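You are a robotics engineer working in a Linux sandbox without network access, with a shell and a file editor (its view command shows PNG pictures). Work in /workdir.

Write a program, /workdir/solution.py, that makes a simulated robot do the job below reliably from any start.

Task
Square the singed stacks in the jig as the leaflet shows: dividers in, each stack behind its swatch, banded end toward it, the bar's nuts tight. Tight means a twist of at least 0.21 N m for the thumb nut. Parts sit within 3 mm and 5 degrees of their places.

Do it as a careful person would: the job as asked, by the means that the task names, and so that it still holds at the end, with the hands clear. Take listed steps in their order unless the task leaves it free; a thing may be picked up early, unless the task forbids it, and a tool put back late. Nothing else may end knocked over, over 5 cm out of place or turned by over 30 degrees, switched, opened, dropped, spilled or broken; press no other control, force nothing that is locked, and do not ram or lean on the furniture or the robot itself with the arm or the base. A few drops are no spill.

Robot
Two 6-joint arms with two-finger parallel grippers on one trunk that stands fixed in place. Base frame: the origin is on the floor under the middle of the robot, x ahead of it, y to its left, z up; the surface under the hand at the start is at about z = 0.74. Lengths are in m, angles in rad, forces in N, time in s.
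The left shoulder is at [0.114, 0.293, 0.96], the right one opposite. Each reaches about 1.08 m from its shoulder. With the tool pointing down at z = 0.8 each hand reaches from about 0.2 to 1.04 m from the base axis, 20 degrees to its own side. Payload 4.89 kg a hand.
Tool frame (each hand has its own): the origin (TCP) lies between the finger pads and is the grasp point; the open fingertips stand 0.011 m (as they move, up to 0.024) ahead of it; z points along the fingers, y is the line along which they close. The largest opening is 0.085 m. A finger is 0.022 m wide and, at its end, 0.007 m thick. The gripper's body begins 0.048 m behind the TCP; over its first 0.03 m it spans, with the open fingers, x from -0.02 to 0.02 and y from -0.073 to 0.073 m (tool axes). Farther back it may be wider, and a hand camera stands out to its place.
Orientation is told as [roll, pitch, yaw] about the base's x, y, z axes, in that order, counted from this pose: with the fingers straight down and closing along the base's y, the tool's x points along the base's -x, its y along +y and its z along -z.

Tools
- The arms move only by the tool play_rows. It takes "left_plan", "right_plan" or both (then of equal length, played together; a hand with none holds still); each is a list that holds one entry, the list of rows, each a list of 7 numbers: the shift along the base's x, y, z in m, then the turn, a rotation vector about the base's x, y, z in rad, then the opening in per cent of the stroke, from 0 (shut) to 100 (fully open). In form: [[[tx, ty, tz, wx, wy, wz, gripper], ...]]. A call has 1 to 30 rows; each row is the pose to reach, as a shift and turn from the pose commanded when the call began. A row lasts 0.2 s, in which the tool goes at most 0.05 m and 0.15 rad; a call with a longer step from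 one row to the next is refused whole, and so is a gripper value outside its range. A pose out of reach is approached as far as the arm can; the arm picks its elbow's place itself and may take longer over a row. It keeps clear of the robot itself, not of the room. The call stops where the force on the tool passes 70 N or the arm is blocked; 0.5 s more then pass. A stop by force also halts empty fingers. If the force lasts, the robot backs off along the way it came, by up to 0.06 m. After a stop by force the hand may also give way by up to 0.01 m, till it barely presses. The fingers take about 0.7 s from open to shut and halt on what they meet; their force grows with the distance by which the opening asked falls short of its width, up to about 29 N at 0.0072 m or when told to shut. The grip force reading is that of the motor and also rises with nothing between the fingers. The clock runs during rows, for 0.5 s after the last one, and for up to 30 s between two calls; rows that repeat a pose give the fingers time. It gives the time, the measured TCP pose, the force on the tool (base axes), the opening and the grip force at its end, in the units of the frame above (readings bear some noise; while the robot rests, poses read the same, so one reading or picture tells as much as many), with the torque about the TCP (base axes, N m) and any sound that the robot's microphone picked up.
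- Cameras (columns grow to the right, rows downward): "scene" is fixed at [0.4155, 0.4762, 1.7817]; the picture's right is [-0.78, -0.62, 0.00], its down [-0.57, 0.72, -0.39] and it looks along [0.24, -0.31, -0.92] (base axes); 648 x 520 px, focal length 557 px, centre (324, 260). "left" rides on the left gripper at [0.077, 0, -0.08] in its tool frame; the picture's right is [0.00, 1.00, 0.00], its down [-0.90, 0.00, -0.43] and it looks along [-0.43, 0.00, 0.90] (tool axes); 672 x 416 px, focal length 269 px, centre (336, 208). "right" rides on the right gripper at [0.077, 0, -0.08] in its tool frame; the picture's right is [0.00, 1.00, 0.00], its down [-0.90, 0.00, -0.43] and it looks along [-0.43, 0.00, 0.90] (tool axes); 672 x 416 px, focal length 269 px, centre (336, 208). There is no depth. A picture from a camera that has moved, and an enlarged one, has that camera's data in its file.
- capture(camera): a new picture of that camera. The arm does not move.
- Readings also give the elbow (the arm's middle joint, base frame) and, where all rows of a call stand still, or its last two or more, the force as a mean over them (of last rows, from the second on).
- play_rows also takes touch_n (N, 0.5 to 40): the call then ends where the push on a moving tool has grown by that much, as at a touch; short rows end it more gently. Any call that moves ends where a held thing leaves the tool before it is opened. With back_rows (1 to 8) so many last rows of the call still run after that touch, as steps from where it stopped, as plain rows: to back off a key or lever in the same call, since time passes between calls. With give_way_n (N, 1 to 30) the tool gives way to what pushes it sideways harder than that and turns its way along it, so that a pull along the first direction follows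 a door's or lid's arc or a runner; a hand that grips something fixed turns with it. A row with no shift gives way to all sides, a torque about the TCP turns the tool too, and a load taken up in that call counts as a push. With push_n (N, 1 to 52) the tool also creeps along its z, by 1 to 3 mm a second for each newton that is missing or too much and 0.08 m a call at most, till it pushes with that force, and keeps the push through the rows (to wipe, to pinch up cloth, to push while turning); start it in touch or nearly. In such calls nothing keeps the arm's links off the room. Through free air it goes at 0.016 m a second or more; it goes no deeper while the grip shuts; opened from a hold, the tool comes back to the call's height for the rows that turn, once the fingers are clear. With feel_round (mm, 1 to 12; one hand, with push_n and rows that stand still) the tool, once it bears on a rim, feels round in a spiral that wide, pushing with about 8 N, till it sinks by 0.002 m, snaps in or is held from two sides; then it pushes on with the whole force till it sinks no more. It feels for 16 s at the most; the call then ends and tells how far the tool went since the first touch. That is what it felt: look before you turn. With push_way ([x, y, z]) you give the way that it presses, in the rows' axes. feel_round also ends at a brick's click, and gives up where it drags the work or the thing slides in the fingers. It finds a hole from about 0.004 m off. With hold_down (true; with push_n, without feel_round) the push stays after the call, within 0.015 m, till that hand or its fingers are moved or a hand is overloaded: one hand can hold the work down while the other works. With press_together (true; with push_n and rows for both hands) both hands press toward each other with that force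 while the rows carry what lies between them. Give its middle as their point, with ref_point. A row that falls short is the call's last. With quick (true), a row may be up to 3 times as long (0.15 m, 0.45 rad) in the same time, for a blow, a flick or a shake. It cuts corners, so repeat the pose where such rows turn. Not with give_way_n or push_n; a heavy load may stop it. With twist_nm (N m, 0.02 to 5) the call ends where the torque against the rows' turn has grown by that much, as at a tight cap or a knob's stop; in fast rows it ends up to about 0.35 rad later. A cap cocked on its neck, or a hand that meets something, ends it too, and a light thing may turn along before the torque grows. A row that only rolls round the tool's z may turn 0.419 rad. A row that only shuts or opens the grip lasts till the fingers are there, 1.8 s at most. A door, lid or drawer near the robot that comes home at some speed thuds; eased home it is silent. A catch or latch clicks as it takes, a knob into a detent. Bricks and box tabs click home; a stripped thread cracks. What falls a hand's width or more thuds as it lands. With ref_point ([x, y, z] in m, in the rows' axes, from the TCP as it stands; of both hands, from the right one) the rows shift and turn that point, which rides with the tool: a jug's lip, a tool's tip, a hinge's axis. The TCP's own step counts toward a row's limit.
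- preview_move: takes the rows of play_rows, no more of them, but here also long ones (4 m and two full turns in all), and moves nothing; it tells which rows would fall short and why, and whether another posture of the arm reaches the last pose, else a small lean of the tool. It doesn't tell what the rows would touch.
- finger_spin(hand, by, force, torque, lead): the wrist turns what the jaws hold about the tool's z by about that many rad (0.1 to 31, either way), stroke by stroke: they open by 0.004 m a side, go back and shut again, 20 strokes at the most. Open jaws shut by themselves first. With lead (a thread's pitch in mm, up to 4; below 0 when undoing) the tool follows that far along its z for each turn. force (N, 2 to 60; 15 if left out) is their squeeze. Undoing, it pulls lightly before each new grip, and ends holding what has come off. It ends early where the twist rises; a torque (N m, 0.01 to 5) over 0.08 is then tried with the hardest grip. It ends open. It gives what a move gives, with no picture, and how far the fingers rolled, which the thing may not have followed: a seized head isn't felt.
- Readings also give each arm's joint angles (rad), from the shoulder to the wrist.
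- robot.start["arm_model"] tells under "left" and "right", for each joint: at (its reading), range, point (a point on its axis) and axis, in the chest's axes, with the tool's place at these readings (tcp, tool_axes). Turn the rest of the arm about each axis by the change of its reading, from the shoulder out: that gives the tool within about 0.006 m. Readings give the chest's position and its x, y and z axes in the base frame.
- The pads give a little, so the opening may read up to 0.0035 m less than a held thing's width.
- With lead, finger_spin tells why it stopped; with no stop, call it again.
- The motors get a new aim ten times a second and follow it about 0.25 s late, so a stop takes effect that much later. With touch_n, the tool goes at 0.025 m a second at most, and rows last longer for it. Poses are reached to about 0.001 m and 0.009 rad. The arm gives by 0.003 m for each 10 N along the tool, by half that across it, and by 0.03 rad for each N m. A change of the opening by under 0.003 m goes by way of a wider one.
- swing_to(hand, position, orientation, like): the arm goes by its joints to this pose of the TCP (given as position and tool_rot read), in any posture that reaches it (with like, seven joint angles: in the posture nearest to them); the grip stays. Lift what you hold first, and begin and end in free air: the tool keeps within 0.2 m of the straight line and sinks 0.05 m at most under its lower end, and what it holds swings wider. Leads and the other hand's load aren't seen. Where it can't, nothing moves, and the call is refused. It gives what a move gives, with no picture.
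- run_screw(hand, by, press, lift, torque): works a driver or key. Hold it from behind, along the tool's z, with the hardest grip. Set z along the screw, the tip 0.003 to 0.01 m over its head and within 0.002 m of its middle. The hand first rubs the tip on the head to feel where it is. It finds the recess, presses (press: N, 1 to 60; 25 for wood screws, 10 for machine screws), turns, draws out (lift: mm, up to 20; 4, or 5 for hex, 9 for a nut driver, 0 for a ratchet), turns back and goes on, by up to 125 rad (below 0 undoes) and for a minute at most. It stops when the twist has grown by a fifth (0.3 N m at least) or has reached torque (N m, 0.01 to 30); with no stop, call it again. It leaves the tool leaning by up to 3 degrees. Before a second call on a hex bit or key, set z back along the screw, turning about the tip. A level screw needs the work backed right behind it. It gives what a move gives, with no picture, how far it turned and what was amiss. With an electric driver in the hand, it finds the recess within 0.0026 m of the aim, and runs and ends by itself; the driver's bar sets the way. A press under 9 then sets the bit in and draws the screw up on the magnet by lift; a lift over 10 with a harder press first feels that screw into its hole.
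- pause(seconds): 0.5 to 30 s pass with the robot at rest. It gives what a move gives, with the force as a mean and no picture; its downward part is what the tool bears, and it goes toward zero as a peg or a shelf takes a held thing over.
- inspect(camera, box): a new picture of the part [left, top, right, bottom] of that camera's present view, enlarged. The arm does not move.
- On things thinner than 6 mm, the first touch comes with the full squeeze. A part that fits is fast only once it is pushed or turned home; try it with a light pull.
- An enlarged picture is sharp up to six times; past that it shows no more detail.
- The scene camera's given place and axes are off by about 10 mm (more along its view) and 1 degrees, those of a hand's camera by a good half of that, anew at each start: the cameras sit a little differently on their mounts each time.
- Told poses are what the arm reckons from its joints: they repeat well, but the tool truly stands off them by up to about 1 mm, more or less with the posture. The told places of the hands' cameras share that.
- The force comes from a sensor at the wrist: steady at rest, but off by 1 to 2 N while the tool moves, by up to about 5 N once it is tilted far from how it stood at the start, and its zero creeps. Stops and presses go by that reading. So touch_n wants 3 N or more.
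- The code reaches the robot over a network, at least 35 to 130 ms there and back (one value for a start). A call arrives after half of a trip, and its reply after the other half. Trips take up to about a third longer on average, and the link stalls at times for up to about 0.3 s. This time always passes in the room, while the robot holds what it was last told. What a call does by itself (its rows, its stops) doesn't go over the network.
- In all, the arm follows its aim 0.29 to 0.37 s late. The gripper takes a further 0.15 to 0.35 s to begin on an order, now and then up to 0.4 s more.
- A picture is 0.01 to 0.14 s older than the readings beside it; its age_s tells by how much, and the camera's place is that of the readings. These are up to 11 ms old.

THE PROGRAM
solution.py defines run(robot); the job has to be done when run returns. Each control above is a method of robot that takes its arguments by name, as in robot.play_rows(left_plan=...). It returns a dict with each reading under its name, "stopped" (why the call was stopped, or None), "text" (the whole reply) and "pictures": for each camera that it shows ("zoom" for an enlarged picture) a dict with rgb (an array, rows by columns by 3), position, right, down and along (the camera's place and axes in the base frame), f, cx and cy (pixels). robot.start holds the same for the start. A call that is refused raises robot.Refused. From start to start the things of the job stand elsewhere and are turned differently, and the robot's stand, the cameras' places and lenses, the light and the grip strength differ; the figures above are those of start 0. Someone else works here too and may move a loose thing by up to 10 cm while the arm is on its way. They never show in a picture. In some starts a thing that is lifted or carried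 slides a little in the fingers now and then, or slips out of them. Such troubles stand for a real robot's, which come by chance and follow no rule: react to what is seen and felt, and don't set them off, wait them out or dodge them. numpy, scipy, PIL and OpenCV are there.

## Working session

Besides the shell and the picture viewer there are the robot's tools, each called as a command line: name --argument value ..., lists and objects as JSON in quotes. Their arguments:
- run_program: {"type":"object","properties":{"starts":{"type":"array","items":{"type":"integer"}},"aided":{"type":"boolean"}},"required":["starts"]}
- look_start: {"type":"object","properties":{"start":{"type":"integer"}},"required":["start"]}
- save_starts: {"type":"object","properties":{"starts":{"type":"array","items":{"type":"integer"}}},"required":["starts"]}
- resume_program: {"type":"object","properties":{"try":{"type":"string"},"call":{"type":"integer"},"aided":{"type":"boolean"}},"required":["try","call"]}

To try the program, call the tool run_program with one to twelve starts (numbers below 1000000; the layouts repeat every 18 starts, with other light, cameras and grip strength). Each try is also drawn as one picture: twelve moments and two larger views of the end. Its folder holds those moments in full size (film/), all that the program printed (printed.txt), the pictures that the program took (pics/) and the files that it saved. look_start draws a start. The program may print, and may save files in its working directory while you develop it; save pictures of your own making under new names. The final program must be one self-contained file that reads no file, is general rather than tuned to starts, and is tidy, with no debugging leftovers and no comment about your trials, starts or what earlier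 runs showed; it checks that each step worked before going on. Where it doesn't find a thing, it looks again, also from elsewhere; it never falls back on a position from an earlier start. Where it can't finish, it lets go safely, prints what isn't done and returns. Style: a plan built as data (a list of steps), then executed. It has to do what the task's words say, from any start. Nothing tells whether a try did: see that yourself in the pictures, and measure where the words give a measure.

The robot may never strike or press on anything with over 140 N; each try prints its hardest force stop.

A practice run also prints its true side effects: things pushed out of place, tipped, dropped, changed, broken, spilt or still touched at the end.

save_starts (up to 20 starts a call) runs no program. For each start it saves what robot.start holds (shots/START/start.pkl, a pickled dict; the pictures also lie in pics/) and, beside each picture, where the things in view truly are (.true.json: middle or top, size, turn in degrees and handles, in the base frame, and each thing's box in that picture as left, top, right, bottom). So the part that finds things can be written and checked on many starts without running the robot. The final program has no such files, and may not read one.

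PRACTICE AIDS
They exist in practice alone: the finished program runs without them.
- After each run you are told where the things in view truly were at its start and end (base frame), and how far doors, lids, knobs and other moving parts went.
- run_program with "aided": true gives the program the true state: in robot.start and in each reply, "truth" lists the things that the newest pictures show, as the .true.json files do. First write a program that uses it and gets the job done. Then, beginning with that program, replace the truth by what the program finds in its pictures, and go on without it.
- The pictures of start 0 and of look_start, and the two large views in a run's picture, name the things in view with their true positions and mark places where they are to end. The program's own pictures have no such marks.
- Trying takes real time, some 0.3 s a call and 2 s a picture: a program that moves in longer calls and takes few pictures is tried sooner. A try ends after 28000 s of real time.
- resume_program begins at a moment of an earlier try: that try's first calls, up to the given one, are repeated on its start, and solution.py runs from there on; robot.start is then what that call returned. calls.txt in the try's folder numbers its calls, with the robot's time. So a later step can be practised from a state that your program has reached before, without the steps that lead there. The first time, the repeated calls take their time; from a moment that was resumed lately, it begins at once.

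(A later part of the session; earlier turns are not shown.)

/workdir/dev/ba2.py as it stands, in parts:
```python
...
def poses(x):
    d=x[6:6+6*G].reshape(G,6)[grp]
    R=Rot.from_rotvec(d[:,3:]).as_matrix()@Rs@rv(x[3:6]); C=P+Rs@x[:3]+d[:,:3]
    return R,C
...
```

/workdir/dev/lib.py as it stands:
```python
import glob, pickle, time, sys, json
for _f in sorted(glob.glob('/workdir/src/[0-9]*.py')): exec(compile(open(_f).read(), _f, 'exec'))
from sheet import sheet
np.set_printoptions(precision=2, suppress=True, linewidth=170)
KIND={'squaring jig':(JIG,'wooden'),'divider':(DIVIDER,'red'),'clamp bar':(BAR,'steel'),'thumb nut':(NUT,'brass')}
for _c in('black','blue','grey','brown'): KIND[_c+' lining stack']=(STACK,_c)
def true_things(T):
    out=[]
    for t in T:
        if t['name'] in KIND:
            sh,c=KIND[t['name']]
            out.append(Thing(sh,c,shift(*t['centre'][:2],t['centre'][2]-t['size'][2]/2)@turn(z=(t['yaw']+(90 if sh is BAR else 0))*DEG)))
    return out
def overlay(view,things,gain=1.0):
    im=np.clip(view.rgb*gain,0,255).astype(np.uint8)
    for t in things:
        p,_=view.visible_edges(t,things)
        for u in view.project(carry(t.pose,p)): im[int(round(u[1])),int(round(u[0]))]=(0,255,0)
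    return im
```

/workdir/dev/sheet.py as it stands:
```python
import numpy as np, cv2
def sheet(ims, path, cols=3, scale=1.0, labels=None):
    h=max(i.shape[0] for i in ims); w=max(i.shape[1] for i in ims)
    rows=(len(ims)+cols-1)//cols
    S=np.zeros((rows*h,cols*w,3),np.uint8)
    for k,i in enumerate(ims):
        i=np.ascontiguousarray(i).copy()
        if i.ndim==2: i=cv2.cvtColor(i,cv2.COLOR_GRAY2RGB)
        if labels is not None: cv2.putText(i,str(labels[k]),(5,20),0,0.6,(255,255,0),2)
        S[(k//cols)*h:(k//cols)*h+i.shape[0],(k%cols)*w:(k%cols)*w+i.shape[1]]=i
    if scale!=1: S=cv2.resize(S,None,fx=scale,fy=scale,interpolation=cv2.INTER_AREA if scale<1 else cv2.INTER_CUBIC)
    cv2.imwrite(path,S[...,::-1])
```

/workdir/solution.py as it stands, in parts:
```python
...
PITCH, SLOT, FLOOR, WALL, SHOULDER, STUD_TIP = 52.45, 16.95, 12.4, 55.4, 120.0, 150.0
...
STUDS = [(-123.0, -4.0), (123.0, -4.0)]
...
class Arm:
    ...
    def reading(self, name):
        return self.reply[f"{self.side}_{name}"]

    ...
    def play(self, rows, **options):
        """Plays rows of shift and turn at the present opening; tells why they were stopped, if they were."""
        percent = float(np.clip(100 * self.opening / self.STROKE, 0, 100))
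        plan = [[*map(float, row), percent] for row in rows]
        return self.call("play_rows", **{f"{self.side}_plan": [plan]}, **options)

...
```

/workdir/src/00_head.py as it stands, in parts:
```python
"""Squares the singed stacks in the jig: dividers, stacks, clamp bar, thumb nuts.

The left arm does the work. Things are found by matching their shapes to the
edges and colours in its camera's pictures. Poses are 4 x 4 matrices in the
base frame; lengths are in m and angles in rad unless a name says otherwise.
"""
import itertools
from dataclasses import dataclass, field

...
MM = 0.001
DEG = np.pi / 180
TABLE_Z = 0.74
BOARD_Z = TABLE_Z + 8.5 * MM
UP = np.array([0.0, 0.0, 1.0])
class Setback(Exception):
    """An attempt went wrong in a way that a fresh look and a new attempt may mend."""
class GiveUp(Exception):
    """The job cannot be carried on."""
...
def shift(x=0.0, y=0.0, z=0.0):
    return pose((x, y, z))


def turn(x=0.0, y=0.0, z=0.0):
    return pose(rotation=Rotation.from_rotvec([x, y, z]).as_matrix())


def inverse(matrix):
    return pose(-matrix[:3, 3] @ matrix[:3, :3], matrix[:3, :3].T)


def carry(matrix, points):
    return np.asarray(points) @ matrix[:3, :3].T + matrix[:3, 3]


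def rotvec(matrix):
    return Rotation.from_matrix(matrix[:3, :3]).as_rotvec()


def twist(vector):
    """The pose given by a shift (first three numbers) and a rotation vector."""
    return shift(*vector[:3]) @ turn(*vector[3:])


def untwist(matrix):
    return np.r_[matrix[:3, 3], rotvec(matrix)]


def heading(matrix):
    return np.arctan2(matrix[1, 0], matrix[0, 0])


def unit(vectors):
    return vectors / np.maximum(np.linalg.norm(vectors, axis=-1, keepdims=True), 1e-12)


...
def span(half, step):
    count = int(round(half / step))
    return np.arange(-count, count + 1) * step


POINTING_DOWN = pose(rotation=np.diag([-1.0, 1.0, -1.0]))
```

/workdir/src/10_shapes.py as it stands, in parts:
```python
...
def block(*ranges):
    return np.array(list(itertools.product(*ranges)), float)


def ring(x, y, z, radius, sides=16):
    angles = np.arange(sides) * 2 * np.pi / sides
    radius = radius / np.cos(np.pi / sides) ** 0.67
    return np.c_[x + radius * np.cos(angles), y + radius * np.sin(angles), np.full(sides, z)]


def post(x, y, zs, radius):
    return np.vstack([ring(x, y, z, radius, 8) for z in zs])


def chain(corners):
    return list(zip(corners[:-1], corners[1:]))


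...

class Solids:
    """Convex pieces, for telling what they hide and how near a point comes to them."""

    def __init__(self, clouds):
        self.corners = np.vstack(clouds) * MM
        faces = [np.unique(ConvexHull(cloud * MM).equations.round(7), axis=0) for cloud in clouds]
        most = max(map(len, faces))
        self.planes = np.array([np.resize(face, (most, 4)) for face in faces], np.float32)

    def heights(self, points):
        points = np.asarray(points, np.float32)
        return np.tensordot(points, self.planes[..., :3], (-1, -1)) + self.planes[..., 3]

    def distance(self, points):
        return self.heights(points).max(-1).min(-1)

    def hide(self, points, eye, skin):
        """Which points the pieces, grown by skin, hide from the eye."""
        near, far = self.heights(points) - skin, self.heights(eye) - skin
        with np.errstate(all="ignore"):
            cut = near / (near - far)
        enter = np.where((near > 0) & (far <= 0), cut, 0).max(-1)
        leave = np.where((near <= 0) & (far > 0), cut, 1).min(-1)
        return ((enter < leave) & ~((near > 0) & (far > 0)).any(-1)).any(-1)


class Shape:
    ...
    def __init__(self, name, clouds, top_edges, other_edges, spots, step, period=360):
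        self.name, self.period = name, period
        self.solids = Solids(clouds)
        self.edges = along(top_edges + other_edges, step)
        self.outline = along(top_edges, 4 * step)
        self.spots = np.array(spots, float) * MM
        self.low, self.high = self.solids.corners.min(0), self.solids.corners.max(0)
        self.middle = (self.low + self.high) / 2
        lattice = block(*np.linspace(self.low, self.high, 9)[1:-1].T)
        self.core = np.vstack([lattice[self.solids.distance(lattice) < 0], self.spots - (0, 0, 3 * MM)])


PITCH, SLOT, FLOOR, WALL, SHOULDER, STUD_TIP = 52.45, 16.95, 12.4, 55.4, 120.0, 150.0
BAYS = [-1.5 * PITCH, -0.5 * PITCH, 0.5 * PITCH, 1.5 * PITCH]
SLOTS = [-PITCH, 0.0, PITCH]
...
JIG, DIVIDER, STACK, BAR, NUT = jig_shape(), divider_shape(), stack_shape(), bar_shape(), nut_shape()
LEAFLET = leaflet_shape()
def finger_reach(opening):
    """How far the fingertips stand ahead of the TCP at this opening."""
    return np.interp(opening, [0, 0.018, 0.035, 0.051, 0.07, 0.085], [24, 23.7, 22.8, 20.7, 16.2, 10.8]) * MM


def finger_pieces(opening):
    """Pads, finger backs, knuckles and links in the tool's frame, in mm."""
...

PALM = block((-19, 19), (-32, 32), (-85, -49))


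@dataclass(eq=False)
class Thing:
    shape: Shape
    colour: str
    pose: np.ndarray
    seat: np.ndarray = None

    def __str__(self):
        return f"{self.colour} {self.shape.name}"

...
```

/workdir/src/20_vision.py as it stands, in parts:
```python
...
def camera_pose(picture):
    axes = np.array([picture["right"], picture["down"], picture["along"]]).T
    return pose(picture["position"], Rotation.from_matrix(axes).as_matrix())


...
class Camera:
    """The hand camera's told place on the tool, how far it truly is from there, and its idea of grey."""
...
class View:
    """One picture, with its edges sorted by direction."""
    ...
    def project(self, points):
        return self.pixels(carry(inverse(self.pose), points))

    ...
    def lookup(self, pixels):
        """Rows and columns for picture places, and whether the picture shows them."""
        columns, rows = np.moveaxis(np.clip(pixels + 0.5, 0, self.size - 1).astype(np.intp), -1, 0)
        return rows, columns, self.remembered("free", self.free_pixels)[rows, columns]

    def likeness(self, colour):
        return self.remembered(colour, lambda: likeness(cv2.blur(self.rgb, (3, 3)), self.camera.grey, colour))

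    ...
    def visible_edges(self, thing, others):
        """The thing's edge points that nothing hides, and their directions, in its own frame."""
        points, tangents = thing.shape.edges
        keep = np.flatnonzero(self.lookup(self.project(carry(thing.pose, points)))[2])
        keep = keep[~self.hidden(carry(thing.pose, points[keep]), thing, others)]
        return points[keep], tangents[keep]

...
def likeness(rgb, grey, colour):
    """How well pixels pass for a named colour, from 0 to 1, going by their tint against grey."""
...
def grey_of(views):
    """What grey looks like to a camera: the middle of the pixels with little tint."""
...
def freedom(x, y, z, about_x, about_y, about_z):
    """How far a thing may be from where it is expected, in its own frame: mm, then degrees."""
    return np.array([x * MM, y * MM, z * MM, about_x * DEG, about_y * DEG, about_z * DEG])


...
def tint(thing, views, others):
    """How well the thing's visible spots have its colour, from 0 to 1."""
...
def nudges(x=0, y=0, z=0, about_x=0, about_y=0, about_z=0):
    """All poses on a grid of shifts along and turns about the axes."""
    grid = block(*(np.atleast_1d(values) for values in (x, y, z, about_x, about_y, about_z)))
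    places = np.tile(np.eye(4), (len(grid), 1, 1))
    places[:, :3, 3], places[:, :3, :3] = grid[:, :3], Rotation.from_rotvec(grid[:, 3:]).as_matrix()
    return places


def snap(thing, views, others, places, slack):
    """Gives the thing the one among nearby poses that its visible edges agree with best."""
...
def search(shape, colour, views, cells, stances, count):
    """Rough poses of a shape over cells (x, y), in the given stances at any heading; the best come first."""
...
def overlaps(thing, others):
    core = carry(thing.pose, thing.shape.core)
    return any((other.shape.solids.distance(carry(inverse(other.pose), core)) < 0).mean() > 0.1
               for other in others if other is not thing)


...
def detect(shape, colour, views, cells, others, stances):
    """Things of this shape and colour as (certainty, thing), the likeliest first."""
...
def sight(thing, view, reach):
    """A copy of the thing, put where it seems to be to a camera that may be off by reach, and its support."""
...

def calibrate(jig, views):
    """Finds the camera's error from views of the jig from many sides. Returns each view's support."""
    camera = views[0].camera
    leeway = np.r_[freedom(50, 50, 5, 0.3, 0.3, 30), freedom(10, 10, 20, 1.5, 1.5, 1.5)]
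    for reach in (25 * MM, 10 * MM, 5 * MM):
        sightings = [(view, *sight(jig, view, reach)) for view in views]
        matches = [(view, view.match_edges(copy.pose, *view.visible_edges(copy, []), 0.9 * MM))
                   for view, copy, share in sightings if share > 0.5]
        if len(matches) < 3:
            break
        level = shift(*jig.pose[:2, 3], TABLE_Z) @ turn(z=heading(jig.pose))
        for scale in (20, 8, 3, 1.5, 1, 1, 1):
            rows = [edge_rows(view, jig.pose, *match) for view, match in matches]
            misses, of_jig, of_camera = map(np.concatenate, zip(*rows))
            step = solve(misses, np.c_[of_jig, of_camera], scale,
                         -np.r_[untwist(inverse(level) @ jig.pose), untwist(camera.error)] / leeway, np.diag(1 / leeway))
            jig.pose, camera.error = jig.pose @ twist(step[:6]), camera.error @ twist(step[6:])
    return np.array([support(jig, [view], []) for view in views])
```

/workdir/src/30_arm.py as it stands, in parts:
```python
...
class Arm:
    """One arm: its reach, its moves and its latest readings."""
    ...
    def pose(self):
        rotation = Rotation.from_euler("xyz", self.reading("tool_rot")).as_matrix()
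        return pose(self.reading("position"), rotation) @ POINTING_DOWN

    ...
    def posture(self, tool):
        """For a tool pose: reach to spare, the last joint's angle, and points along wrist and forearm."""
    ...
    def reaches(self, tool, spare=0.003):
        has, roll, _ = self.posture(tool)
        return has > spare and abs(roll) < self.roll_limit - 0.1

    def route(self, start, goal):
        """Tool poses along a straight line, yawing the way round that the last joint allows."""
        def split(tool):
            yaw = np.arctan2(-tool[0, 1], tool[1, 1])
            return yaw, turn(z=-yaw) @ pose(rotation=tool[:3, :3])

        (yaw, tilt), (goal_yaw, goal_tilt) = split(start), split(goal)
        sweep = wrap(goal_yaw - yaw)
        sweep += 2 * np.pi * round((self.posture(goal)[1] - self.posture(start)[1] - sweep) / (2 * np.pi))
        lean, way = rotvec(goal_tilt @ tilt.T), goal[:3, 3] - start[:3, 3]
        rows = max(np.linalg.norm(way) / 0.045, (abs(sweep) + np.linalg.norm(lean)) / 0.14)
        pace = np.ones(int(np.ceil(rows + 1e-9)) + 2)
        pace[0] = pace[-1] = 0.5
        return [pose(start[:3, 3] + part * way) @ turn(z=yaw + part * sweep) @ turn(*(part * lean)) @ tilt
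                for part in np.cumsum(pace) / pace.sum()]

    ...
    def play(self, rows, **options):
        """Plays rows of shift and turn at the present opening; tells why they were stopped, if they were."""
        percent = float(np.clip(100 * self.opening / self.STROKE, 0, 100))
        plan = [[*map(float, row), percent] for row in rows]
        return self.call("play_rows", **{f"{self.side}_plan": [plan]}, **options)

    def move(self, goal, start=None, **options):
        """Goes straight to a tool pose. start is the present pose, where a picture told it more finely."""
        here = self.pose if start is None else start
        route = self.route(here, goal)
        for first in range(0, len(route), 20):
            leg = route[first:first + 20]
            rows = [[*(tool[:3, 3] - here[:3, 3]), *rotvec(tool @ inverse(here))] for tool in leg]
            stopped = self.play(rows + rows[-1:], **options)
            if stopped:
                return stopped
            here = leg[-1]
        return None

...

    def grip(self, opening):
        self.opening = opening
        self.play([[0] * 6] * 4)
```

```bash
cd /workdir && python3 - <<'E'
s=open('src/00_head.py').read()
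s=s.replace('''import itertools
from dataclasses''','''import functools
import itertools
from dataclasses''')
s=s.replace('''def carry(matrix''','''def raised(matrix, height):
    """The same pose at this height, unless it is higher already."""
    return shift(z=max(height - matrix[2, 3], 0)) @ matrix


def carry(matrix''')
open('src/00_head.py','w').write(s)

s=open('src/10_shapes.py').read()
s=s.replace('''class Solids:''','''def skin(clouds, step):
    """Points about a step apart on the hulls of the clouds."""
    points = []
    for cloud in clouds:
        for triangle in cloud[ConvexHull(cloud).simplices]:
            count = int(1.5 * np.linalg.norm(triangle - np.roll(triangle, 1, 0), axis=1).max() / step) + 1
            shares = np.indices((count + 1, count + 1)).reshape(2, -1).T / count
            shares = shares[shares.sum(1) < 1.0001]
            points.append(np.c_[shares, 1 - shares.sum(1)] @ triangle)
    points = np.vstack(clouds + points)
    return points[np.unique(np.floor(points / step), axis=0, return_index=True)[1]] * MM


class Solids:''')
s=s.replace('''        self.corners = np.vstack(clouds) * MM
''','''        self.clouds, self.corners = [cloud * MM for cloud in clouds], np.vstack(clouds) * MM
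''')
s=s.replace('''        self.solids = Solids(clouds)
''','''        self.solids, self.skin = Solids(clouds), skin(clouds, 3 * step)
''')
s=s.replace('''PALM = block((-19, 19), (-32, 32), (-85, -49))
''','''PALM = block((-19, 19), (-32, 32), (-85, -49))
HAND_BODY = skin([PALM, post(0, 0, (-85, -150), 39), post(0, 0, (-150, -220), 47),
                  block((30, 97), (-24, 24), (-120, -100)), block((60, 97), (-24, 24), (-120, -76)),
                  block((-58, -30), (-20, 20), (-123, -84))], 7)
JOINT_BALL = skin([np.vstack([ring(0, 0, -60 * np.sin(angle), 60 * np.cos(angle)) for angle in (0, 0.5, 1, 1.45)])], 20)


@functools.lru_cache
def hand_points(*openings_mm):
    """Points on the hand, in the tool's frame, with the fingers at each of these openings."""
    return np.vstack([skin(finger_pieces(opening * MM), 4) for opening in openings_mm] + [HAND_BODY])
''')
open('src/10_shapes.py','w').write(s)

s=open('src/30_arm.py').read()
s=s.replace('''    def route(self, start, goal):''','''    def route(self, start, goal, stride=1.0):''')
s=s.replace('''        rows = max(np.linalg.norm(way) / 0.045, (abs(sweep) + np.linalg.norm(lean)) / 0.14)
''','''        rows = max(np.linalg.norm(way) / 0.045, (abs(sweep) + np.linalg.norm(lean)) / 0.14) / stride
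''')
a=s.index('    def move('); b=s.index('    def grip(')
s=s[:a]+'''    def move(self, *goals, start=None, stride=1.0, **options):
        """Goes straight from pose to pose. start is the present pose, where a picture told it more finely."""
        here = self.pose if start is None else start
        route = [tool for leg in chain([here, *goals]) if np.abs(untwist(inverse(leg[0]) @ leg[1])).max() > 1e-5
                 for tool in self.route(*leg, stride)]
        for first in range(0, len(route), 29):
            leg = route[first:first + 29]
            rows = [[*(tool[:3, 3] - here[:3, 3]), *rotvec(tool @ inverse(here))] for tool in leg]
            stopped = self.play(rows + rows[-1:], **options)
            if stopped:
                return stopped
            here = leg[-1]
        return None

    def lower(self, legs, touch):
        """Goes down by legs of (depth, step) until the push grows by touch. Tells whether it did."""
        steps = [np.full(count, depth / count) for depth, step in legs if depth > 0
                 for count in [int(np.ceil(depth / step))]]
        steps = np.concatenate(steps)
        for first in range(0, len(steps), 30):
            if self.play([[0, 0, -depth, 0, 0, 0] for depth in np.cumsum(steps[first:first + 30])], touch_n=touch):
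                return True
        return False

'''+s[b:]
open('src/30_arm.py','w').write(s)
E
cat > src/40_plan.py <<'E'
# -------------------------------------------------------- room and grasps

class Terrain:
    """How high things stand over each millimetre of the table."""

    def __init__(self, things):
        corners = np.vstack([thing.corners for thing in things])[:, :2]
        self.origin = corners.min(0) - 40 * MM
        self.heights = np.zeros(self.cells(corners.max(0) + 40 * MM)[::-1], np.float32)
        self.grown = {}
        for thing in things:
            for cloud, planes in zip(thing.shape.solids.clouds, thing.shape.solids.planes):
                self.add(carry(thing.pose, cloud), planes @ inverse(thing.pose))

    def cells(self, places):
        return np.rint((places - self.origin) / MM).astype(np.int32)

    def add(self, corners, planes):
        cells = self.cells(corners[:, :2])
        low, high = cells.min(0), cells.max(0) + 1
        covered = cv2.fillConvexPoly(np.zeros((high - low)[::-1], np.uint8), cv2.convexHull(cells - low), 1)
        x, y = np.meshgrid(*(self.origin[axis] + np.arange(low[axis], high[axis]) * MM for axis in (0, 1)))
        tops = np.min([-(a * x + b * y + d) / c for a, b, c, d in planes if c > 0.1], 0)
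        patch = self.heights[low[1]:high[1], low[0]:high[0]]
        np.maximum(patch, covered * np.minimum(tops, corners[:, 2].max()), out=patch, casting="unsafe")

    def shortfall(self, points, margin_mm):
        """How far the points must rise to clear everything by the margin; below 0 if they do."""
        if margin_mm not in self.grown:
            kernel = cv2.getStructuringElement(cv2.MORPH_ELLIPSE, (2 * margin_mm + 1,) * 2)
            self.grown[margin_mm] = cv2.dilate(self.heights, kernel)
        columns, rows = np.clip(self.cells(points[:, :2]), 0, np.array(self.heights.shape[::-1]) - 1).T
        return (self.grown[margin_mm][rows, columns] + margin_mm * MM - points[:, 2]).max()

    def margin(self, points):
        """The widest of a few margins, in mm, that the points keep."""
        return next((margin for margin in (6, 4, 2, 1) if self.shortfall(points, margin) < 0), 0)


@dataclass
class Grasp:
    """The tool's pose in a thing's frame, the thing's width there, and how awkward the grasp is."""
    hold: np.ndarray
    width: float
    cost: float


HEFT = {"divider": 0.35, "stack": 0.6, "bar": 0.6, "nut": 0.0}
CENTRE_OF_MASS = {"divider": 0.0, "stack": -7.5 * MM, "bar": 0.0, "nut": 0.0}


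@functools.lru_cache
def grasps(shape):
    """Grasps across a standing thing's thickness, the handiest first."""
    width = shape.high[0] - shape.low[0]
    tip = finger_reach(width)
    pad = block(span(10 * MM, 2 * MM), [0], tip - np.arange(1, 38, 2) * MM)
    if shape is NUT:
        return [Grasp(shift(z=tip + 4 * MM) @ turn(z=yaw * DEG) @ POINTING_DOWN, width, 0) for yaw in range(0, 360, 15)]
    ends = [point for point, tangent in zip(*shape.outline) if abs(tangent[0]) > 0.9 and abs(point[1]) > 0.08]
    found = []
    for y, lean, half_turn in itertools.product(span(shape.high[1] - 14 * MM, 6 * MM), span(70, 5), (0, 1)):
        if abs(lean) < 40 and lean % 10:
            continue
        column = block([0], [y], np.arange(0, 0.12, 0.5 * MM))
        top = column[shape.solids.distance(column) < 1e-6][:, 2].max()
        for depth in ([-1 * MM] if shape is BAR else np.array([0, 5, 10, 15, 20]) * MM):
            hold = (shift(0, y, top - depth) @ turn(x=lean * DEG) @ turn(z=(half_turn + 0.5) * np.pi)
                    @ POINTING_DOWN @ shift(z=12 * MM - tip))
            points = carry(hold, pad)
            touching = points[shape.solids.distance(points) < 0]
            if len(touching) < 40 or points[:, 2].min() < 1.5 * MM:
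                continue
            spread = np.linalg.norm(touching - touching.mean(0), axis=1).mean()
            lever = abs(touching[:, 1].mean() - CENTRE_OF_MASS[shape.name])
            sights = carry(inverse(hold), ends) - (77 * MM, 0, -80 * MM)
            blind = not (np.abs(np.arctan2(sights[:, 0], sights[:, 2]) + 15 * DEG) < 23 * DEG).any()
            cost = (HEFT[shape.name] * (lever / spread / 2) ** 1.5 + (lean / 40) ** 2 + 1.5 * blind
                    + 1.5 * (1 - len(touching) / len(pad)))
            found.append(Grasp(hold, width, cost))
    return sorted(found, key=lambda grasp: grasp.cost)


MARGIN_COST = {6: 0, 4: 0.2, 2: 0.7, 1: 2.0, 0: np.inf}
PLAY_TO_TAKE, PLAY_TO_LEAVE = 9 * MM, 5 * MM


def pose_cost(arm, terrain, tool, width, play):
    """How tight it is for the arm to work the fingers at this pose and to rise from it; inf if it cannot."""
    if not (arm.reaches(tool) and arm.reaches(raised(tool, tool[2, 3] + 0.06))):
        return np.inf
    spare, _, links = arm.posture(tool)
    if terrain.shortfall((links[:, None] + JOINT_BALL).reshape(-1, 3), 6) > 0:
        return np.inf
    hand = carry(tool, hand_points(round(width / MM), round((width + play) / MM)))
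    return MARGIN_COST[terrain.margin(hand)] + max(0, 1 - spare / 0.015)


def best_grasp(arm, thing, others, seats):
    """The handiest (cost, grasp, seat) for moving a thing to one of the seats; None if there is none."""
    terrain, best = Terrain(others), None
    for grasp in grasps(thing.shape):
        if best and grasp.cost >= best[0]:
            break
        cost = grasp.cost + pose_cost(arm, terrain, thing.pose @ grasp.hold, grasp.width, PLAY_TO_TAKE)
        if cost >= (best[0] if best else np.inf) or thing.shape.solids.distance(carry(grasp.hold, HAND_BODY)).min() < 5 * MM:
            continue
        for seat in seats:
            total = cost + pose_cost(arm, terrain, seat @ grasp.hold, grasp.width, PLAY_TO_LEAVE)
            total += 0.05 * np.linalg.norm(rotvec(inverse(thing.pose) @ seat))
            if total < (best[0] if best else np.inf):
                best = total, grasp, seat
    return best


E
cd dev && cat > t7.py <<'E'
from lib import *
class R: pass
t0=time.time(); print([len(grasps(s)) for s in (DIVIDER,STACK,BAR,NUT)],time.time()-t0, len(hand_points(16,25)))
def desc(g):
    z=g.hold[:3,2]; tip=carry(g.hold,[0,0,finger_reach(g.width)])
    return 'y%+.0f z%.0f l%+.0f c%s'%(tip[1]*1e3,tip[2]*1e3,np.arctan2(z[1],-z[2])/DEG,'+' if g.hold[1,0]>0 else '-')
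for s in range(18):
    r=R(); r.start=pickle.load(open(f'../shots/{s}/start.pkl','rb')); arm=Arm(r,'left')
    TT={}
    for f in glob.glob(f'../shots/{s}/pics/*.true.json'):
        for t in json.load(open(f))['things']: TT[t['name']+str(t['centre'])]=t
    T=true_things(TT.values()); l=[t for t in TT.values() if t['name']=='squaring leaflet']
    if l: T.append(Thing(LEAFLET,'white',shift(*l[0]['centre'][:2],TABLE_Z)@turn(z=l[0]['yaw']*DEG)))
    jig=[t for t in T if t.shape is JIG][0]; t0=time.time(); o=''
    slots=list(SLOTS)
    for t in sorted([t for t in T if t.shape is DIVIDER],key=lambda t:-np.linalg.norm(t.middle-arm.base)):
        b=best_grasp(arm,t,[u for u in T if u is not t],[jig.pose@shift(x*MM,0,FLOOR*MM)@turn(z=a) for x in slots for a in (0,np.pi)])
        if b: t.pose=b[2]; x=(inverse(jig.pose)@t.pose)[0,3]/MM; slots=[k for k in slots if abs(k-x)>1]; o+=' D%.1f %s @%.0f|'%(b[0],desc(b[1]),x)
        else: o+=' D NONE|'
    for c,x in (('blue',1),('black',0),('brown',3),('grey',2)):
        for t in [t for t in T if t.colour==c]:
            b=best_grasp(arm,t,[u for u in T if u is not t],[jig.pose@shift(BAYS[x]*MM,0,FLOOR*MM)])
            if b: t.pose=b[2]; o+=' %s%.1f %s|'%(c[:3],b[0],desc(b[1]))
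            else: o+=' %s NONE|'%c
    for t in [t for t in T if t.shape is BAR]:
        b=best_grasp(arm,t,[u for u in T if u is not t],[jig.pose@shift(0,-0.004,SHOULDER*MM)@turn(z=a) for a in (np.pi/2,-np.pi/2)])
        o+=' bar%.1f %s'%(b[0],desc(b[1])) if b else ' bar NONE'
    print(s,'%.0fs'%(time.time()-t0),o)
E
python3 t7.py
```

```text
[6510, 5250, 410, 24] 1.8330066204071045 5600
0 2s  D1.6 y-8 z53 l+20 c- @-52| D1.3 y+16 z48 l-10 c+ @0| D0.6 y+16 z38 l-10 c+ @52| blu0.5 y-6 z78 l+0 c-| bla1.7 y-14 z78 l+20 c-| bro1.3 y-30 z77 l+0 c-| gre1.0 y-6 z73 l+0 c+| bar2.8 y+0 z3 l+0 c+
1 4s  D1.8 y-24 z44 l+30 c- @-52| D1.8 y-18 z58 l+0 c- @0| D3.4 y-32 z58 l+20 c- @52| blu0.5 y-6 z78 l+0 c-| bla1.6 y-14 z78 l+20 c-| bro1.1 y-14 z78 l+20 c-| gre1.1 y-6 z73 l+0 c-| bar2.9 y+0 z3 l+0 c+
2 2s  D1.7 y-12 z49 l+30 c- @-52| D1.3 y+16 z48 l-10 c+ @0| D1.3 y-16 z48 l+10 c- @52| blu0.5 y-6 z78 l+0 c-| bla1.6 y-14 z78 l+20 c-| bro1.2 y-30 z77 l+0 c-| gre1.1 y-6 z73 l+0 c-| bar2.9 y+0 z3 l+0 c+
3 2s  D1.6 y-20 z48 l+20 c- @-52| D1.6 y-14 z58 l-10 c- @0| D1.3 y-16 z48 l+10 c- @52| blu0.5 y-6 z78 l+0 c-| bla1.6 y-14 z78 l+20 c-| bro1.2 y-30 z77 l+0 c-| gre1.1 y-6 z73 l+0 c-| bar2.9 y+0 z3 l+0 c+
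4 2s  D1.6 y-8 z53 l+20 c- @-52| D1.5 y+18 z52 l+0 c+ @0| D0.7 y+16 z38 l-10 c+ @52| blu0.5 y-6 z78 l+0 c-| bla1.7 y-14 z78 l+20 c-| bro1.2 y-14 z78 l+20 c-| gre1.1 y-6 z73 l+0 c-| bar2.8 y+0 z3 l+0 c+
5 2s  D2.6 y-10 z55 l+40 c- @-52| D1.3 y+16 z48 l-10 c+ @0| D1.4 y-20 z43 l+20 c- @52| blu0.5 y-6 z78 l+0 c-| bla1.6 y-14 z78 l+20 c-| bro1.2 y-22 z77 l+10 c-| gre1.1 y-6 z73 l+0 c-| bar2.9 y+0 z3 l+0 c+
6 2s  D1.5 y-8 z53 l+20 c- @-52| D1.3 y+16 z48 l-10 c+ @0| D1.2 y-14 z43 l+20 c- @52| blu0.5 y-6 z78 l+0 c-| bla1.6 y-14 z78 l+20 c-| bro1.2 y-30 z77 l+0 c-| gre1.1 y-6 z73 l+0 c-| bar2.9 y+0 z3 l+0 c+
7 2s  D1.5 y-14 z48 l+20 c- @-52| D1.7 y+48 z38 l+0 c+ @0| D1.3 y-14 z43 l+20 c- @52| blu0.5 y-6 z78 l+0 c-| bla1.7 y-14 z78 l+20 c-| bro1.3 y-30 z77 l+0 c-| gre1.0 y-6 z73 l+0 c-| bar2.8 y+0 z3 l+0 c+
8 3s  D3.8 y-70 z43 l+10 c- @-52| D1.4 y+18 z52 l+0 c+ @0| D1.3 y-20 z43 l+20 c- @52| blu0.5 y-6 z78 l+0 c-| bla1.6 y-14 z78 l+20 c-| bro1.4 y-20 z78 l+20 c-| gre1.1 y-6 z73 l+0 c-| bar2.9 y+0 z3 l+0 c-
9 2s  D1.6 y-14 z48 l+20 c- @-52| D1.3 y+16 z48 l-10 c+ @0| D2.0 y+14 z58 l-20 c+ @52| blu0.5 y-6 z78 l+0 c-| bla1.6 y-14 z78 l+20 c-| bro1.1 y-14 z78 l+20 c-| gre1.1 y-6 z73 l+0 c-| bar2.9 y+0 z3 l+0 c+
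10 3s  D1.5 y-26 z43 l+20 c- @-52| D1.7 y+30 z48 l+0 c+ @0| D5.2 y+76 z38 l-10 c- @52| blu0.5 y-6 z78 l+0 c-| bla1.8 y-14 z78 l+20 c+| bro1.1 y-14 z78 l+20 c-| gre1.1 y-6 z73 l+0 c+| bar2.9 y+0 z3 l+0 c+
11 2s  D1.8 y-24 z44 l+30 c- @-52| D1.8 y-18 z58 l+0 c- @0| D1.7 y+8 z58 l-20 c+ @52| blu0.5 y-6 z78 l+0 c-| bla1.6 y-14 z78 l+20 c-| bro1.1 y-14 z78 l+20 c-| gre1.1 y-6 z73 l+0 c-| bar2.9 y+0 z3 l+0 c+
12 2s  D1.5 y-8 z53 l+20 c- @-52| D1.3 y+16 z48 l-10 c+ @0| D1.2 y-14 z43 l+20 c- @52| blu0.5 y-6 z78 l+0 c-| bla1.6 y-14 z78 l+20 c-| bro1.1 y-14 z78 l+20 c-| gre1.1 y-6 z73 l+0 c-| bar2.9 y+0 z3 l+0 c+
13 2s  D1.4 y-14 z48 l+20 c- @-52| D1.4 y+18 z52 l+0 c+ @0| D1.2 y-14 z43 l+20 c- @52| blu0.5 y-6 z78 l+0 c-| bla1.6 y-14 z78 l+20 c-| bro1.2 y-30 z77 l+0 c-| gre1.1 y-6 z73 l+0 c-| bar2.9 y+0 z3 l+0 c-
14 2s  D5.4 y-62 z49 l+60 c- @-52| D1.7 y+30 z48 l+0 c+ @0| D1.2 y-14 z43 l+20 c- @52| blu0.5 y-6 z78 l+0 c-| bla1.6 y-14 z78 l+20 c-| bro1.2 y-14 z78 l+20 c-| gre1.1 y-6 z73 l+0 c-| bar2.9 y+0 z3 l+0 c+
15 2s  D1.8 y-24 z44 l+30 c- @-52| D1.8 y-18 z58 l+0 c- @0| D1.3 y-8 z48 l+20 c- @52| blu0.5 y-6 z78 l+0 c-| bla1.6 y-14 z78 l+20 c-| bro1.1 y-14 z78 l+20 c-| gre1.1 y-6 z73 l+0 c-| bar2.9 y+0 z3 l+0 c-
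16 2s  D1.9 y-18 z49 l+30 c- @-52| D1.8 y-18 z58 l+0 c- @0| D1.2 y-14 z43 l+20 c- @52| blu0.5 y-6 z78 l+0 c-| bla1.6 y-14 z78 l+20 c-| bro1.1 y-14 z78 l+20 c-| gre1.1 y-6 z73 l+0 c-| bar2.9 y+0 z3 l+0 c+
17 2s  D1.8 y-12 z49 l+30 c- @-52| D1.5 y+18 z52 l+0 c+ @0| D1.2 y-14 z43 l+20 c- @52| blu0.5 y-6 z78 l+0 c-| bla1.7 y-14 z78 l+20 c-| bro1.2 y-14 z78 l+20 c-| gre1.1 y-12 z73 l+0 c-| bar2.8 y+0 z3 l+0 c+
```

```bash
cd /workdir && cat > src/50_job.py <<'E'
# --------------------------------------------------------------------- job

PARTS = [(DIVIDER, "red")] * 3 + [(STACK, colour) for colour in ("blue", "brown", "black", "grey")] \
    + [(NUT, "brass")] * 2 + [(BAR, "steel")]
SURE = 0.56
LOOK_Z = 1.06
PARKED = shift(0.34, -0.38, 1.15) @ POINTING_DOWN
# Distance and bearing (degrees) from the shoulder.
LOOKOUTS = [(0.72, 20), (0.45, 5), (0.72, -20), (0.45, -50), (0.52, -30)]
MORE_LOOKOUTS = [(0.58, -62), (0.33, -20), (0.6, 0), (0.8, 0), (0.55, 35)]
# Yaw, pitch and roll in degrees.
SIDES = [(-135, 10, 0), (-80, -20, 0), (-45, 25, 0), (0, 0, 22), (45, -15, 0), (120, 15, 0)]


class Job:
    """What is known of the table, and the steps of the work."""

    def __init__(self, robot):
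        self.robot = robot
        self.arm, self.idle = Arm(robot, "left"), Arm(robot, "right")
        self.camera = Camera(inverse(self.arm.pose) @ camera_pose(robot.start["pictures"]["left"]))
        self.things, self.jig, self.bays = [], None, {}
        self.held = self.in_hand = None

    def others(self, thing):
        return [other for other in self.things if other is not thing]

    # ---- moving and looking

    def cruising_height(self, start, goal):
        """The TCP's height at which the hand and its load clear everything between two poses."""
        if not self.things:
            return LOOK_Z
        terrain = Terrain(self.others(self.held))
        body = hand_points(round(self.arm.width / MM), 85 if self.arm.opening > 0.06 else 50)
        if self.held:
            body = np.vstack([body, carry(self.in_hand, self.held.shape.skin)])
        heights = []
        for tool in self.arm.route(start, goal, 0.25):
            joints = (self.arm.posture(tool)[2][:, None] + JOINT_BALL).reshape(-1, 3)
            heights.append(tool[2, 3] + terrain.shortfall(np.vstack([carry(tool, body), joints]), 12))
        return max(heights)

    def travel(self, goal):
        """Goes up, across and down to a tool pose."""
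        start = self.arm.pose
        height = max(self.cruising_height(start, goal), min(start[2, 3], goal[2, 3]))
        stopped = self.arm.move(raised(start, height), raised(goal, height), goal)
        if stopped:
            raise Setback(f"the arm was stopped on its way ({stopped})")
        if np.abs(untwist(inverse(goal) @ self.arm.pose) / freedom(3, 3, 3, 1, 1, 1)).max() > 1:
            self.arm.move(goal)

    def look(self, zoom=1.0):
        if zoom == 1:
            picture = self.robot.capture(camera="left")["pictures"]["left"]
        else:
            centre = np.array([self.robot.start["pictures"]["left"][name] for name in ("cx", "cy")])
            box = np.r_[centre - centre / zoom, centre + centre / zoom].round().astype(int).tolist()
            picture = self.robot.inspect(camera="left", box=box)["pictures"]["zoom"]
        return View(picture, self.camera, self.arm.width)

    def look_at(self, target, yaw, pitch=10 * DEG, roll=0.0, height=LOOK_Z, zoom=1.0):
        """Takes a picture centred on a point, leaning outward as far as the arm's reach asks."""
        outward = unit(np.cross(target - self.arm.base, UP))
        for lean in np.arange(0, 60, 5) * DEG:
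            tool = turn(*(outward * lean)) @ turn(z=yaw) @ turn(x=roll) @ turn(y=pitch) @ POINTING_DOWN
            _, _, sightline, eye = (tool @ self.camera.mount)[:3].T
            tool[:3, 3] = target - eye + sightline * (height + eye[2] - target[2]) / min(sightline[2], -0.3)
            if self.arm.reaches(tool, 0.02):
                self.travel(tool)
                break
        return self.look(zoom)

    def look_round(self, lookouts):
        views = []
        for distance, bearing in lookouts:
            tool = shift(*self.arm.base[:2], 1.15) @ turn(z=bearing * DEG) @ shift(x=distance) @ POINTING_DOWN
            self.travel(tool)
            views.append(self.look())
            self.mounts.append(untwist(inverse(self.camera.mount) @ inverse(self.arm.pose) @ views[-1].told))
        return views

    def cells(self, centre=None, radius=1.1):
        """Places on the table to search: round a centre, or all within the arm's reach."""
        cells = block(span(radius, 7 * MM), span(radius, 7 * MM))
        cells = cells[np.linalg.norm(cells, axis=1) < radius] + (self.arm.base if centre is None else centre)[:2]
        return cells[cells[:, 0] > 0.2]

    # ---- finding things

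    def survey(self):
        """Clears the idle arm away, finds the jig, calibrates the camera on it, and finds the parts."""
        self.idle.move(raised(self.idle.pose, PARKED[2, 3]), PARKED)
        self.mounts = []
        views = self.look_round(LOOKOUTS)
        self.camera.mount = self.camera.mount @ twist(np.mean(self.mounts, 0))
        self.camera.grey = grey_of(views)
        close_views = self.find_jig(views) or self.find_jig(self.look_round(MORE_LOOKOUTS))
        if not close_views:
            raise GiveUp("the jig is not to be seen")
        self.read_swatches(close_views)
        missing = self.find_parts(PARTS + [(LEAFLET, "white")], views)
        if missing:
            missing = self.find_parts(missing, views + self.look_round(MORE_LOOKOUTS))
        for shape, colour in missing:
            if shape is not LEAFLET:
                raise GiveUp(f"a {colour} {shape.name} is not to be seen")

    def find_jig(self, views):
        """Finds the jig and calibrates the camera on it. Returns the close views taken, if that worked."""
        stances = [shift(z=TABLE_Z + rise) for rise in span(15 * MM, 15 * MM)]
        guesses = [(sight(Thing(JIG, "wooden", place @ turn(z=angle)), view, 15 * MM), view) for view in views
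                   for place in search(JIG, "wooden", [view], self.cells(), stances, 1) for angle in (0, np.pi)]
        if not guesses:
            return None
        (jig, _), _ = max(guesses, key=lambda guess: guess[0][1] * len(guess[1].visible_edges(guess[0][0], [])[0]))
        target = np.r_[jig.pose[:2, 3], TABLE_Z + 0.04]
        close_views = [self.look_at(target, *np.multiply(side, DEG), zoom=1.5) for side in SIDES]
        results = []
        for angle in (0, np.pi):
            self.camera.error = pose()
            guess = Thing(JIG, "wooden", shift(*target[:2], TABLE_Z) @ turn(z=heading(jig.pose) + angle))
            results.append((np.median(calibrate(guess, close_views + views)), guess, self.camera.error))
        share, self.jig, self.camera.error = max(results, key=lambda result: result[0])
        if share < 0.6:
            self.camera.error = pose()
            return None
        self.things.append(self.jig)
        return close_views

    def read_swatches(self, views):
        """Tells from the swatches' colours which stack belongs in which bay."""
        def match(colour, bay):
            spots = carry(self.jig.pose, block(bay + span(9, 3), [-97], [WALL + 0.2]) * MM)
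            marks = [view.likeness(colour)[rows[shown], columns[shown]] for view in views
                     for rows, columns, shown in [view.lookup(view.project(spots))]]
            return np.concatenate(marks).mean()

        colours = [colour for shape, colour in PARTS if shape is STACK]
        matches = {(colour, bay): match(colour, bay) for colour in colours for bay in BAYS}
        order = max(itertools.permutations(colours), key=lambda order: sum(matches[pair] for pair in zip(order, BAYS)))
        self.bays = dict(zip(order, BAYS))

    def find_parts(self, wanted, views):
        """Adds the wanted things that the views show; returns those that they do not."""
        missing, candidates = [], {}
        for shape, colour in wanted:
            if (shape, colour) not in candidates:
                stances = [shift(z=self.jig.pose[2, 3] + rise) for rise in (0, BOARD)[:1 + (shape is not LEAFLET)]]
                candidates[shape, colour] = detect(shape, colour, views, self.cells(), self.things, stances)
            found = [thing for certainty, thing in candidates[shape, colour] if certainty > (0.3 if shape is LEAFLET else SURE)
                     and thing not in self.things and not overlaps(thing, self.things)]
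            self.things += found[:1]
            missing += [] if found else [(shape, colour)]
        return missing

    def find_again(self, thing):
        """Looks for a thing that is not where it was: first round that place, then everywhere."""
        bearing = np.arctan2(*(thing.middle - self.arm.base)[1::-1])
        views = [self.look_at(thing.middle, bearing + side) for side in (-0.8, 0.8)]
        stances = [shift(z=self.jig.pose[2, 3] + rise) for rise in (0, BOARD)]
        for cells, lookouts in ((self.cells(thing.middle, 0.16), []), (self.cells(), LOOKOUTS)):
            views += self.look_round(lookouts)
            found = detect(thing.shape, thing.colour, views, cells, self.others(thing), stances)
            found = [match for certainty, match in found if certainty > SURE and not overlaps(match, self.others(thing))]
            if found:
                thing.pose = found[0].pose
                return
        raise GiveUp(f"the {thing} is lost")

    def follow(self, thing, views, leeway=FREE):
        """Refits a thing that should be where it was. Tells whether the views show it there."""
        known = thing.pose
        if fit(thing, views, self.things, leeway) * tint(thing, views, self.things) > SURE:
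            return True
        thing.pose = known
        return False

    # ---- taking and placing

    def seats(self, thing):
        """The poses, in the jig's frame, in which a thing may end."""
        if thing.shape is STACK:
            return [shift(self.bays[thing.colour] * MM, 0, FLOOR * MM)]
        if thing.shape is BAR:
            return [shift(0, STUDS[0][1] * MM, SHOULDER * MM) @ turn(z=side * np.pi / 2) for side in (-1, 1)]
        if thing.shape is DIVIDER:
            seats = [shift(x * MM, 0, FLOOR * MM) @ turn(z=angle) for x in SLOTS for angle in (0, np.pi)]
        else:
            seats = [shift(x * MM, y * MM, SHOULDER * MM + BAR.high[2]) for x, y in STUDS]
        taken = [other.seat[:3, 3] for other in self.others(thing) if other.shape is thing.shape and other.seat is not None]
        return [seat for seat in seats if not any(np.allclose(seat[:3, 3], place) for place in taken)]

    def plan(self, thing):
        return best_grasp(self.arm, thing, self.others(thing), [self.jig.pose @ seat for seat in self.seats(thing)])

    def take(self, thing):
        """Grips a thing and lifts it clear of what stands round it. Returns the seat that it is to go to."""
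        self.arm.opening = self.arm.STROKE
        for _ in range(5):
            choice = self.plan(thing)
            if not choice:
                raise Setback(f"there is no room to take the {thing}")
            _, grasp, seat = choice
            believed = thing.pose
            tool = believed @ grasp.hold
            hover = raised(tool, max(self.cruising_height(tool, tool), thing.corners[:, 2].max() + 0.06))
            self.travel(hover)
            view = self.look()
            if not self.follow(thing, [view]):
                self.find_again(thing)
            if np.abs(thing.corners - carry(believed, thing.shape.solids.corners)).max() < 4 * MM:
                break
        else:
            raise Setback(f"the {thing} does not stay put")
        tool = thing.pose @ grasp.hold
        self.arm.opening = grasp.width + PLAY_TO_TAKE
        self.arm.move(raised(tool, hover[2, 3]), start=view.tool)
        self.arm.grip(self.arm.opening)
        if self.arm.lower([(hover[2, 3] - tool[2, 3], 5 * MM)], touch=6):
            raise Setback(f"the fingers met something on their way to the {thing}")
        self.arm.grip(0)
        self.held, self.in_hand = thing, inverse(grasp.hold)
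        self.check_grip()
        self.arm.move(raised(self.arm.pose, self.arm.pose[2, 3] + 20 * MM), stride=0.2)
        self.check_grip()
        return inverse(self.jig.pose) @ seat

    def check_grip(self):
        width = self.held.shape.high[0] - self.held.shape.low[0]
        if not -5 * MM < self.arm.width - width < 2 * MM:
            raise Setback(f"the {self.held} is not in the fingers as it should be")

    def see_load(self):
        """Measures in one picture how the load sits in the fingers and where the jig is. Returns the tool's pose."""
        self.check_grip()
        view, thing = self.look(), self.held
        thing.pose = view.tool @ self.in_hand
        snap(thing, [view], [], thing.pose @ nudges(0, span(8 * MM, 2 * MM), span(6 * MM, 2 * MM), span(6 * DEG, 2 * DEG)), 2 * MM)
        fit(thing, [view], [], freedom(1, 5, 5, 3, 0.3, 0.3), view.tool @ self.in_hand, radii=(1.6, 0.9, 0.6))
        self.in_hand = inverse(view.tool) @ thing.pose
        if not self.follow(self.jig, [view], freedom(2, 2, 0.3, 0.05, 0.05, 0.3)):
            pass
        return view.tool

    def line_up(self, seat, rise):
        """Brings the load to rest straight over its seat."""
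        self.travel(shift(z=rise) @ self.jig.pose @ seat @ inverse(self.in_hand))
        for _ in range(4):
            tool = self.see_load()
            goal = shift(z=rise) @ self.jig.pose @ seat
            miss = np.abs(self.held.corners - carry(goal, self.held.shape.solids.corners)).max()
            self.arm.move(goal @ inverse(self.in_hand), start=tool, stride=0.3)
            if miss < 2 * MM:
                return
        raise Setback(f"the {self.held} keeps sliding in the fingers")

    def let_go(self):
        """Opens the fingers a little and rises clear."""
        width = self.arm.width if self.held is None else self.held.shape.high[0] - self.held.shape.low[0]
        self.arm.grip(min(width + PLAY_TO_LEAVE, self.arm.STROKE))
        if self.held:
            self.held.pose, self.held = self.arm.pose @ self.in_hand, None
        here = self.arm.pose
        self.arm.move(raised(here, max(self.cruising_height(here, here), here[2, 3] + 0.03)), stride=0.4)
        self.arm.grip(self.arm.STROKE)

    def misfit(self, thing, seat):
        """How far a thing is from a seat, in m and in rad."""
        error = inverse(self.jig.pose @ seat) @ thing.pose
        return np.linalg.norm(carry(error, thing.shape.middle) - thing.shape.middle), np.linalg.norm(rotvec(error))

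    def put(self, thing):
        """Takes a divider, a stack or the bar, sets it in its seat and checks that it sits there."""
        seat = self.take(thing)
        mouth = {DIVIDER: WALL - FLOOR, STACK: DIVIDER.high[2] / MM, BAR: STUD_TIP - SHOULDER}[thing.shape] * MM
        for _ in range(3):
            self.line_up(seat, mouth + 8 * MM)
            self.arm.lower([(16 * MM, 2 * MM), (mouth - 11 * MM, 5 * MM), (6 * MM, 1 * MM)], touch=7)
            self.check_grip()
            if (inverse(self.jig.pose @ seat) @ self.arm.pose @ self.in_hand)[2, 3] < 2.5 * MM:
                break
        else:
            raise Setback(f"the {thing} does not go in")
        self.let_go()
        views = [self.look_at(thing.middle, heading(self.jig.pose @ seat) + np.pi / 2, height=1.0)]
        self.follow(self.jig, views, STANDING)
        if not self.follow(thing, views):
            raise Setback(f"the {thing} is not where it was put")
        distance, angle = self.misfit(thing, seat)
        if distance > 2.3 * MM or angle > 3 * DEG:
            raise Setback(f"the {thing} sits {distance / MM:.1f} mm and {angle / DEG:.1f} degrees off")
        thing.seat = seat

    def fit_part(self, shape, colour):
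        waiting = [thing for thing in self.things if thing.shape is shape and thing.colour == colour and thing.seat is None]
        self.put(max(waiting, key=lambda thing: np.linalg.norm(thing.middle - self.arm.base)))


PLAN = [
    ("look over the table", Job.survey),
    ("first divider", Job.fit_part, DIVIDER, "red"),
    ("second divider", Job.fit_part, DIVIDER, "red"),
    ("third divider", Job.fit_part, DIVIDER, "red"),
    ("blue stack", Job.fit_part, STACK, "blue"),
    ("black stack", Job.fit_part, STACK, "black"),
    ("brown stack", Job.fit_part, STACK, "brown"),
    ("grey stack", Job.fit_part, STACK, "grey"),
    ("clamp bar", Job.fit_part, BAR, "steel"),
]


def run(robot):
    job = Job(robot)
    for name, step, *arguments in PLAN:
        try:
            step(job, *arguments)
        except (Setback, GiveUp) as trouble:
            print(name, trouble)
            return
E
sed -i 's/^BOARD_Z = TABLE_Z + 8.5 \* MM/BOARD = 8.5 * MM/' src/00_head.py
sed -i 's/BOARD_Z/TABLE_Z+BOARD/g' dev/t6.py
cat > dev/debug.py <<'E'


# ---- debug hooks
import time as _time, pickle as _pickle, traceback as _tb
np.set_printoptions(precision=1, suppress=True, linewidth=200)
_LOG = []; _J = [None]; _N = [0]; _OUT = []
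_print = print
def print(*a):
    s = ' '.join(map(str, a)); _print(s[:160]); _OUT.append('** ' + s)
def _p(*a): _OUT.append(' '.join(map(str, a)))
def _six(m): return untwist(m) / freedom(1, 1, 1, 1, 1, 1)
def _wrap(owner, name, after):
    f = owner[name] if isinstance(owner, dict) else getattr(owner, name)
    def g(*a, **k):
        r = f(*a, **k); after(r, *a, **k); return r
    if isinstance(owner, dict): owner[name] = g
    else: setattr(owner, name, g)
def _call(r, arm, control, **k):
    q = arm.reply; opts = {a: b for a, b in k.items() if 'plan' not in a}
    n = [len(b[0]) for a, b in k.items() if 'plan' in a]
    _p(f'   [{_N[0]}] t={q["t"]:.0f} {control[:4]} {arm.side[0]} {n} {opts or ""} p={arm.pose[:3, 3] * 1e3} w={arm.width * 1e3:.1f} F={np.array(arm.reading("ft_force"))} T={np.array(arm.reading("ft_torque")) * 100} {r or ""}',
       q['text'][:400].replace('\n', ' ') if (r or control != 'play_rows') and VERBOSE else '')
    _N[0] += 1
VERBOSE = True
_wrap(Arm, 'call', _call)
_pic = [0]
def _look(v, job, zoom=1):
    _LOG.append(dict(rgb=np.uint8(v.rgb), told=v.told, f=v.focal, c=v.centre, width=job.arm.width, mount=job.camera.mount, error=job.camera.error, grey=job.camera.grey,
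                     things=[(t.shape.name, t.colour, t.pose) for t in job.things], held=job.held and job.things.index(job.held), in_hand=job.in_hand))
    v.n = len(_LOG) - 1; _p(f'   [{_N[0]}] pic {v.n}'); _N[0] += 1
_wrap(Job, 'look', _look)
_depth = [0]
_fit = fit
def fit(thing, views, others, *a, **k):
    p = thing.pose; r = _fit(thing, views, others, *a, **k)
    if not _depth[0]: _p(f'  fit {thing} v{[v.n for v in views]} sup={r:.2f} tint={tint(thing, views, others):.2f} d={_six(inverse(p) @ thing.pose)}')
    return r
def _quiet(name, after):
    f = globals()[name]
    def g(*a, **k):
        _depth[0] += 1; t = _time.process_time()
        try: r = f(*a, **k)
        finally: _depth[0] -= 1
        if after and not _depth[0]: _p(f'  {name} {_time.process_time() - t:.1f}s', after(r, *a, **k))
        return r
    globals()[name] = g
_quiet('detect', lambda r, sh, c, *a: f'{c} {sh.name} ' + ' '.join(f'{q:.2f}{t.middle * 1e3}{heading(t.pose) / DEG:.0f}' for q, t in r[:4]))
_quiet('calibrate', lambda r, j, v: f'{r * 100} err={_six(v[0].camera.error)} jig={j.pose[:3, 3] * 1e3} {heading(j.pose) / DEG:.1f}')
_quiet('sight', None)
def _bg(b, arm, thing, *a):
    if not b: return f'{thing} None'
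    g = b[1]; z = g.hold[:3, 2]; tip = carry(g.hold, [0, 0, finger_reach(g.width)])
    return f'{thing} cost={b[0]:.1f} tip y={tip[1] * 1e3:.0f} z={tip[2] * 1e3:.0f} lean={np.arctan2(z[1], -z[2]) / DEG:.0f} cam={g.hold[1, 0]:.1f}'
_quiet('best_grasp', _bg)
_wrap(Job, 'misfit', lambda r, job, thing, seat: _p(f'  misfit {thing} {_six(inverse(job.jig.pose @ seat) @ thing.pose)}'))
_wrap(Job, 'see_load', lambda r, job, *a: _p(f'  load in tool {job.in_hand[:3, 3] * 1e3} in jig {_six(inverse(job.jig.pose) @ job.held.pose)}'))
_wrap(Job, 'read_swatches', lambda r, job, v: _p(job.bays))
_init = Job.__init__
def _i(self, robot): _J[0] = self; _init(self, robot)
Job.__init__ = _i
_run = run
def run(robot):
    try: _run(robot)
    except Exception: print(_tb.format_exc()[-700:]); _print(_tb.format_exc()[-500:])
    finally:
        open('log.txt', 'w').write('\n'.join(_OUT) + '\n')
        for l in _LOG: l['rgb'] = cv2.imencode('.png', l['rgb'])[1]
        _pickle.dump(_LOG, open('log.pkl', 'wb'))
E
cat > build.sh <<'E'
#!/bin/sh
cd /workdir
if [ "$1" = final ]; then cat src/[0-9]*.py > solution.py; else cat src/[0-9]*.py dev/debug.py $1 > solution.py; fi
python3 -c "import ast;ast.parse(open('solution.py').read())" && wc -l solution.py
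E
chmod +x build.sh && ./build.sh && df -h /workdir | tail -1
```

```text
1313 solution.py
/dev/vda        252G  1.9G   80G   3% /
```

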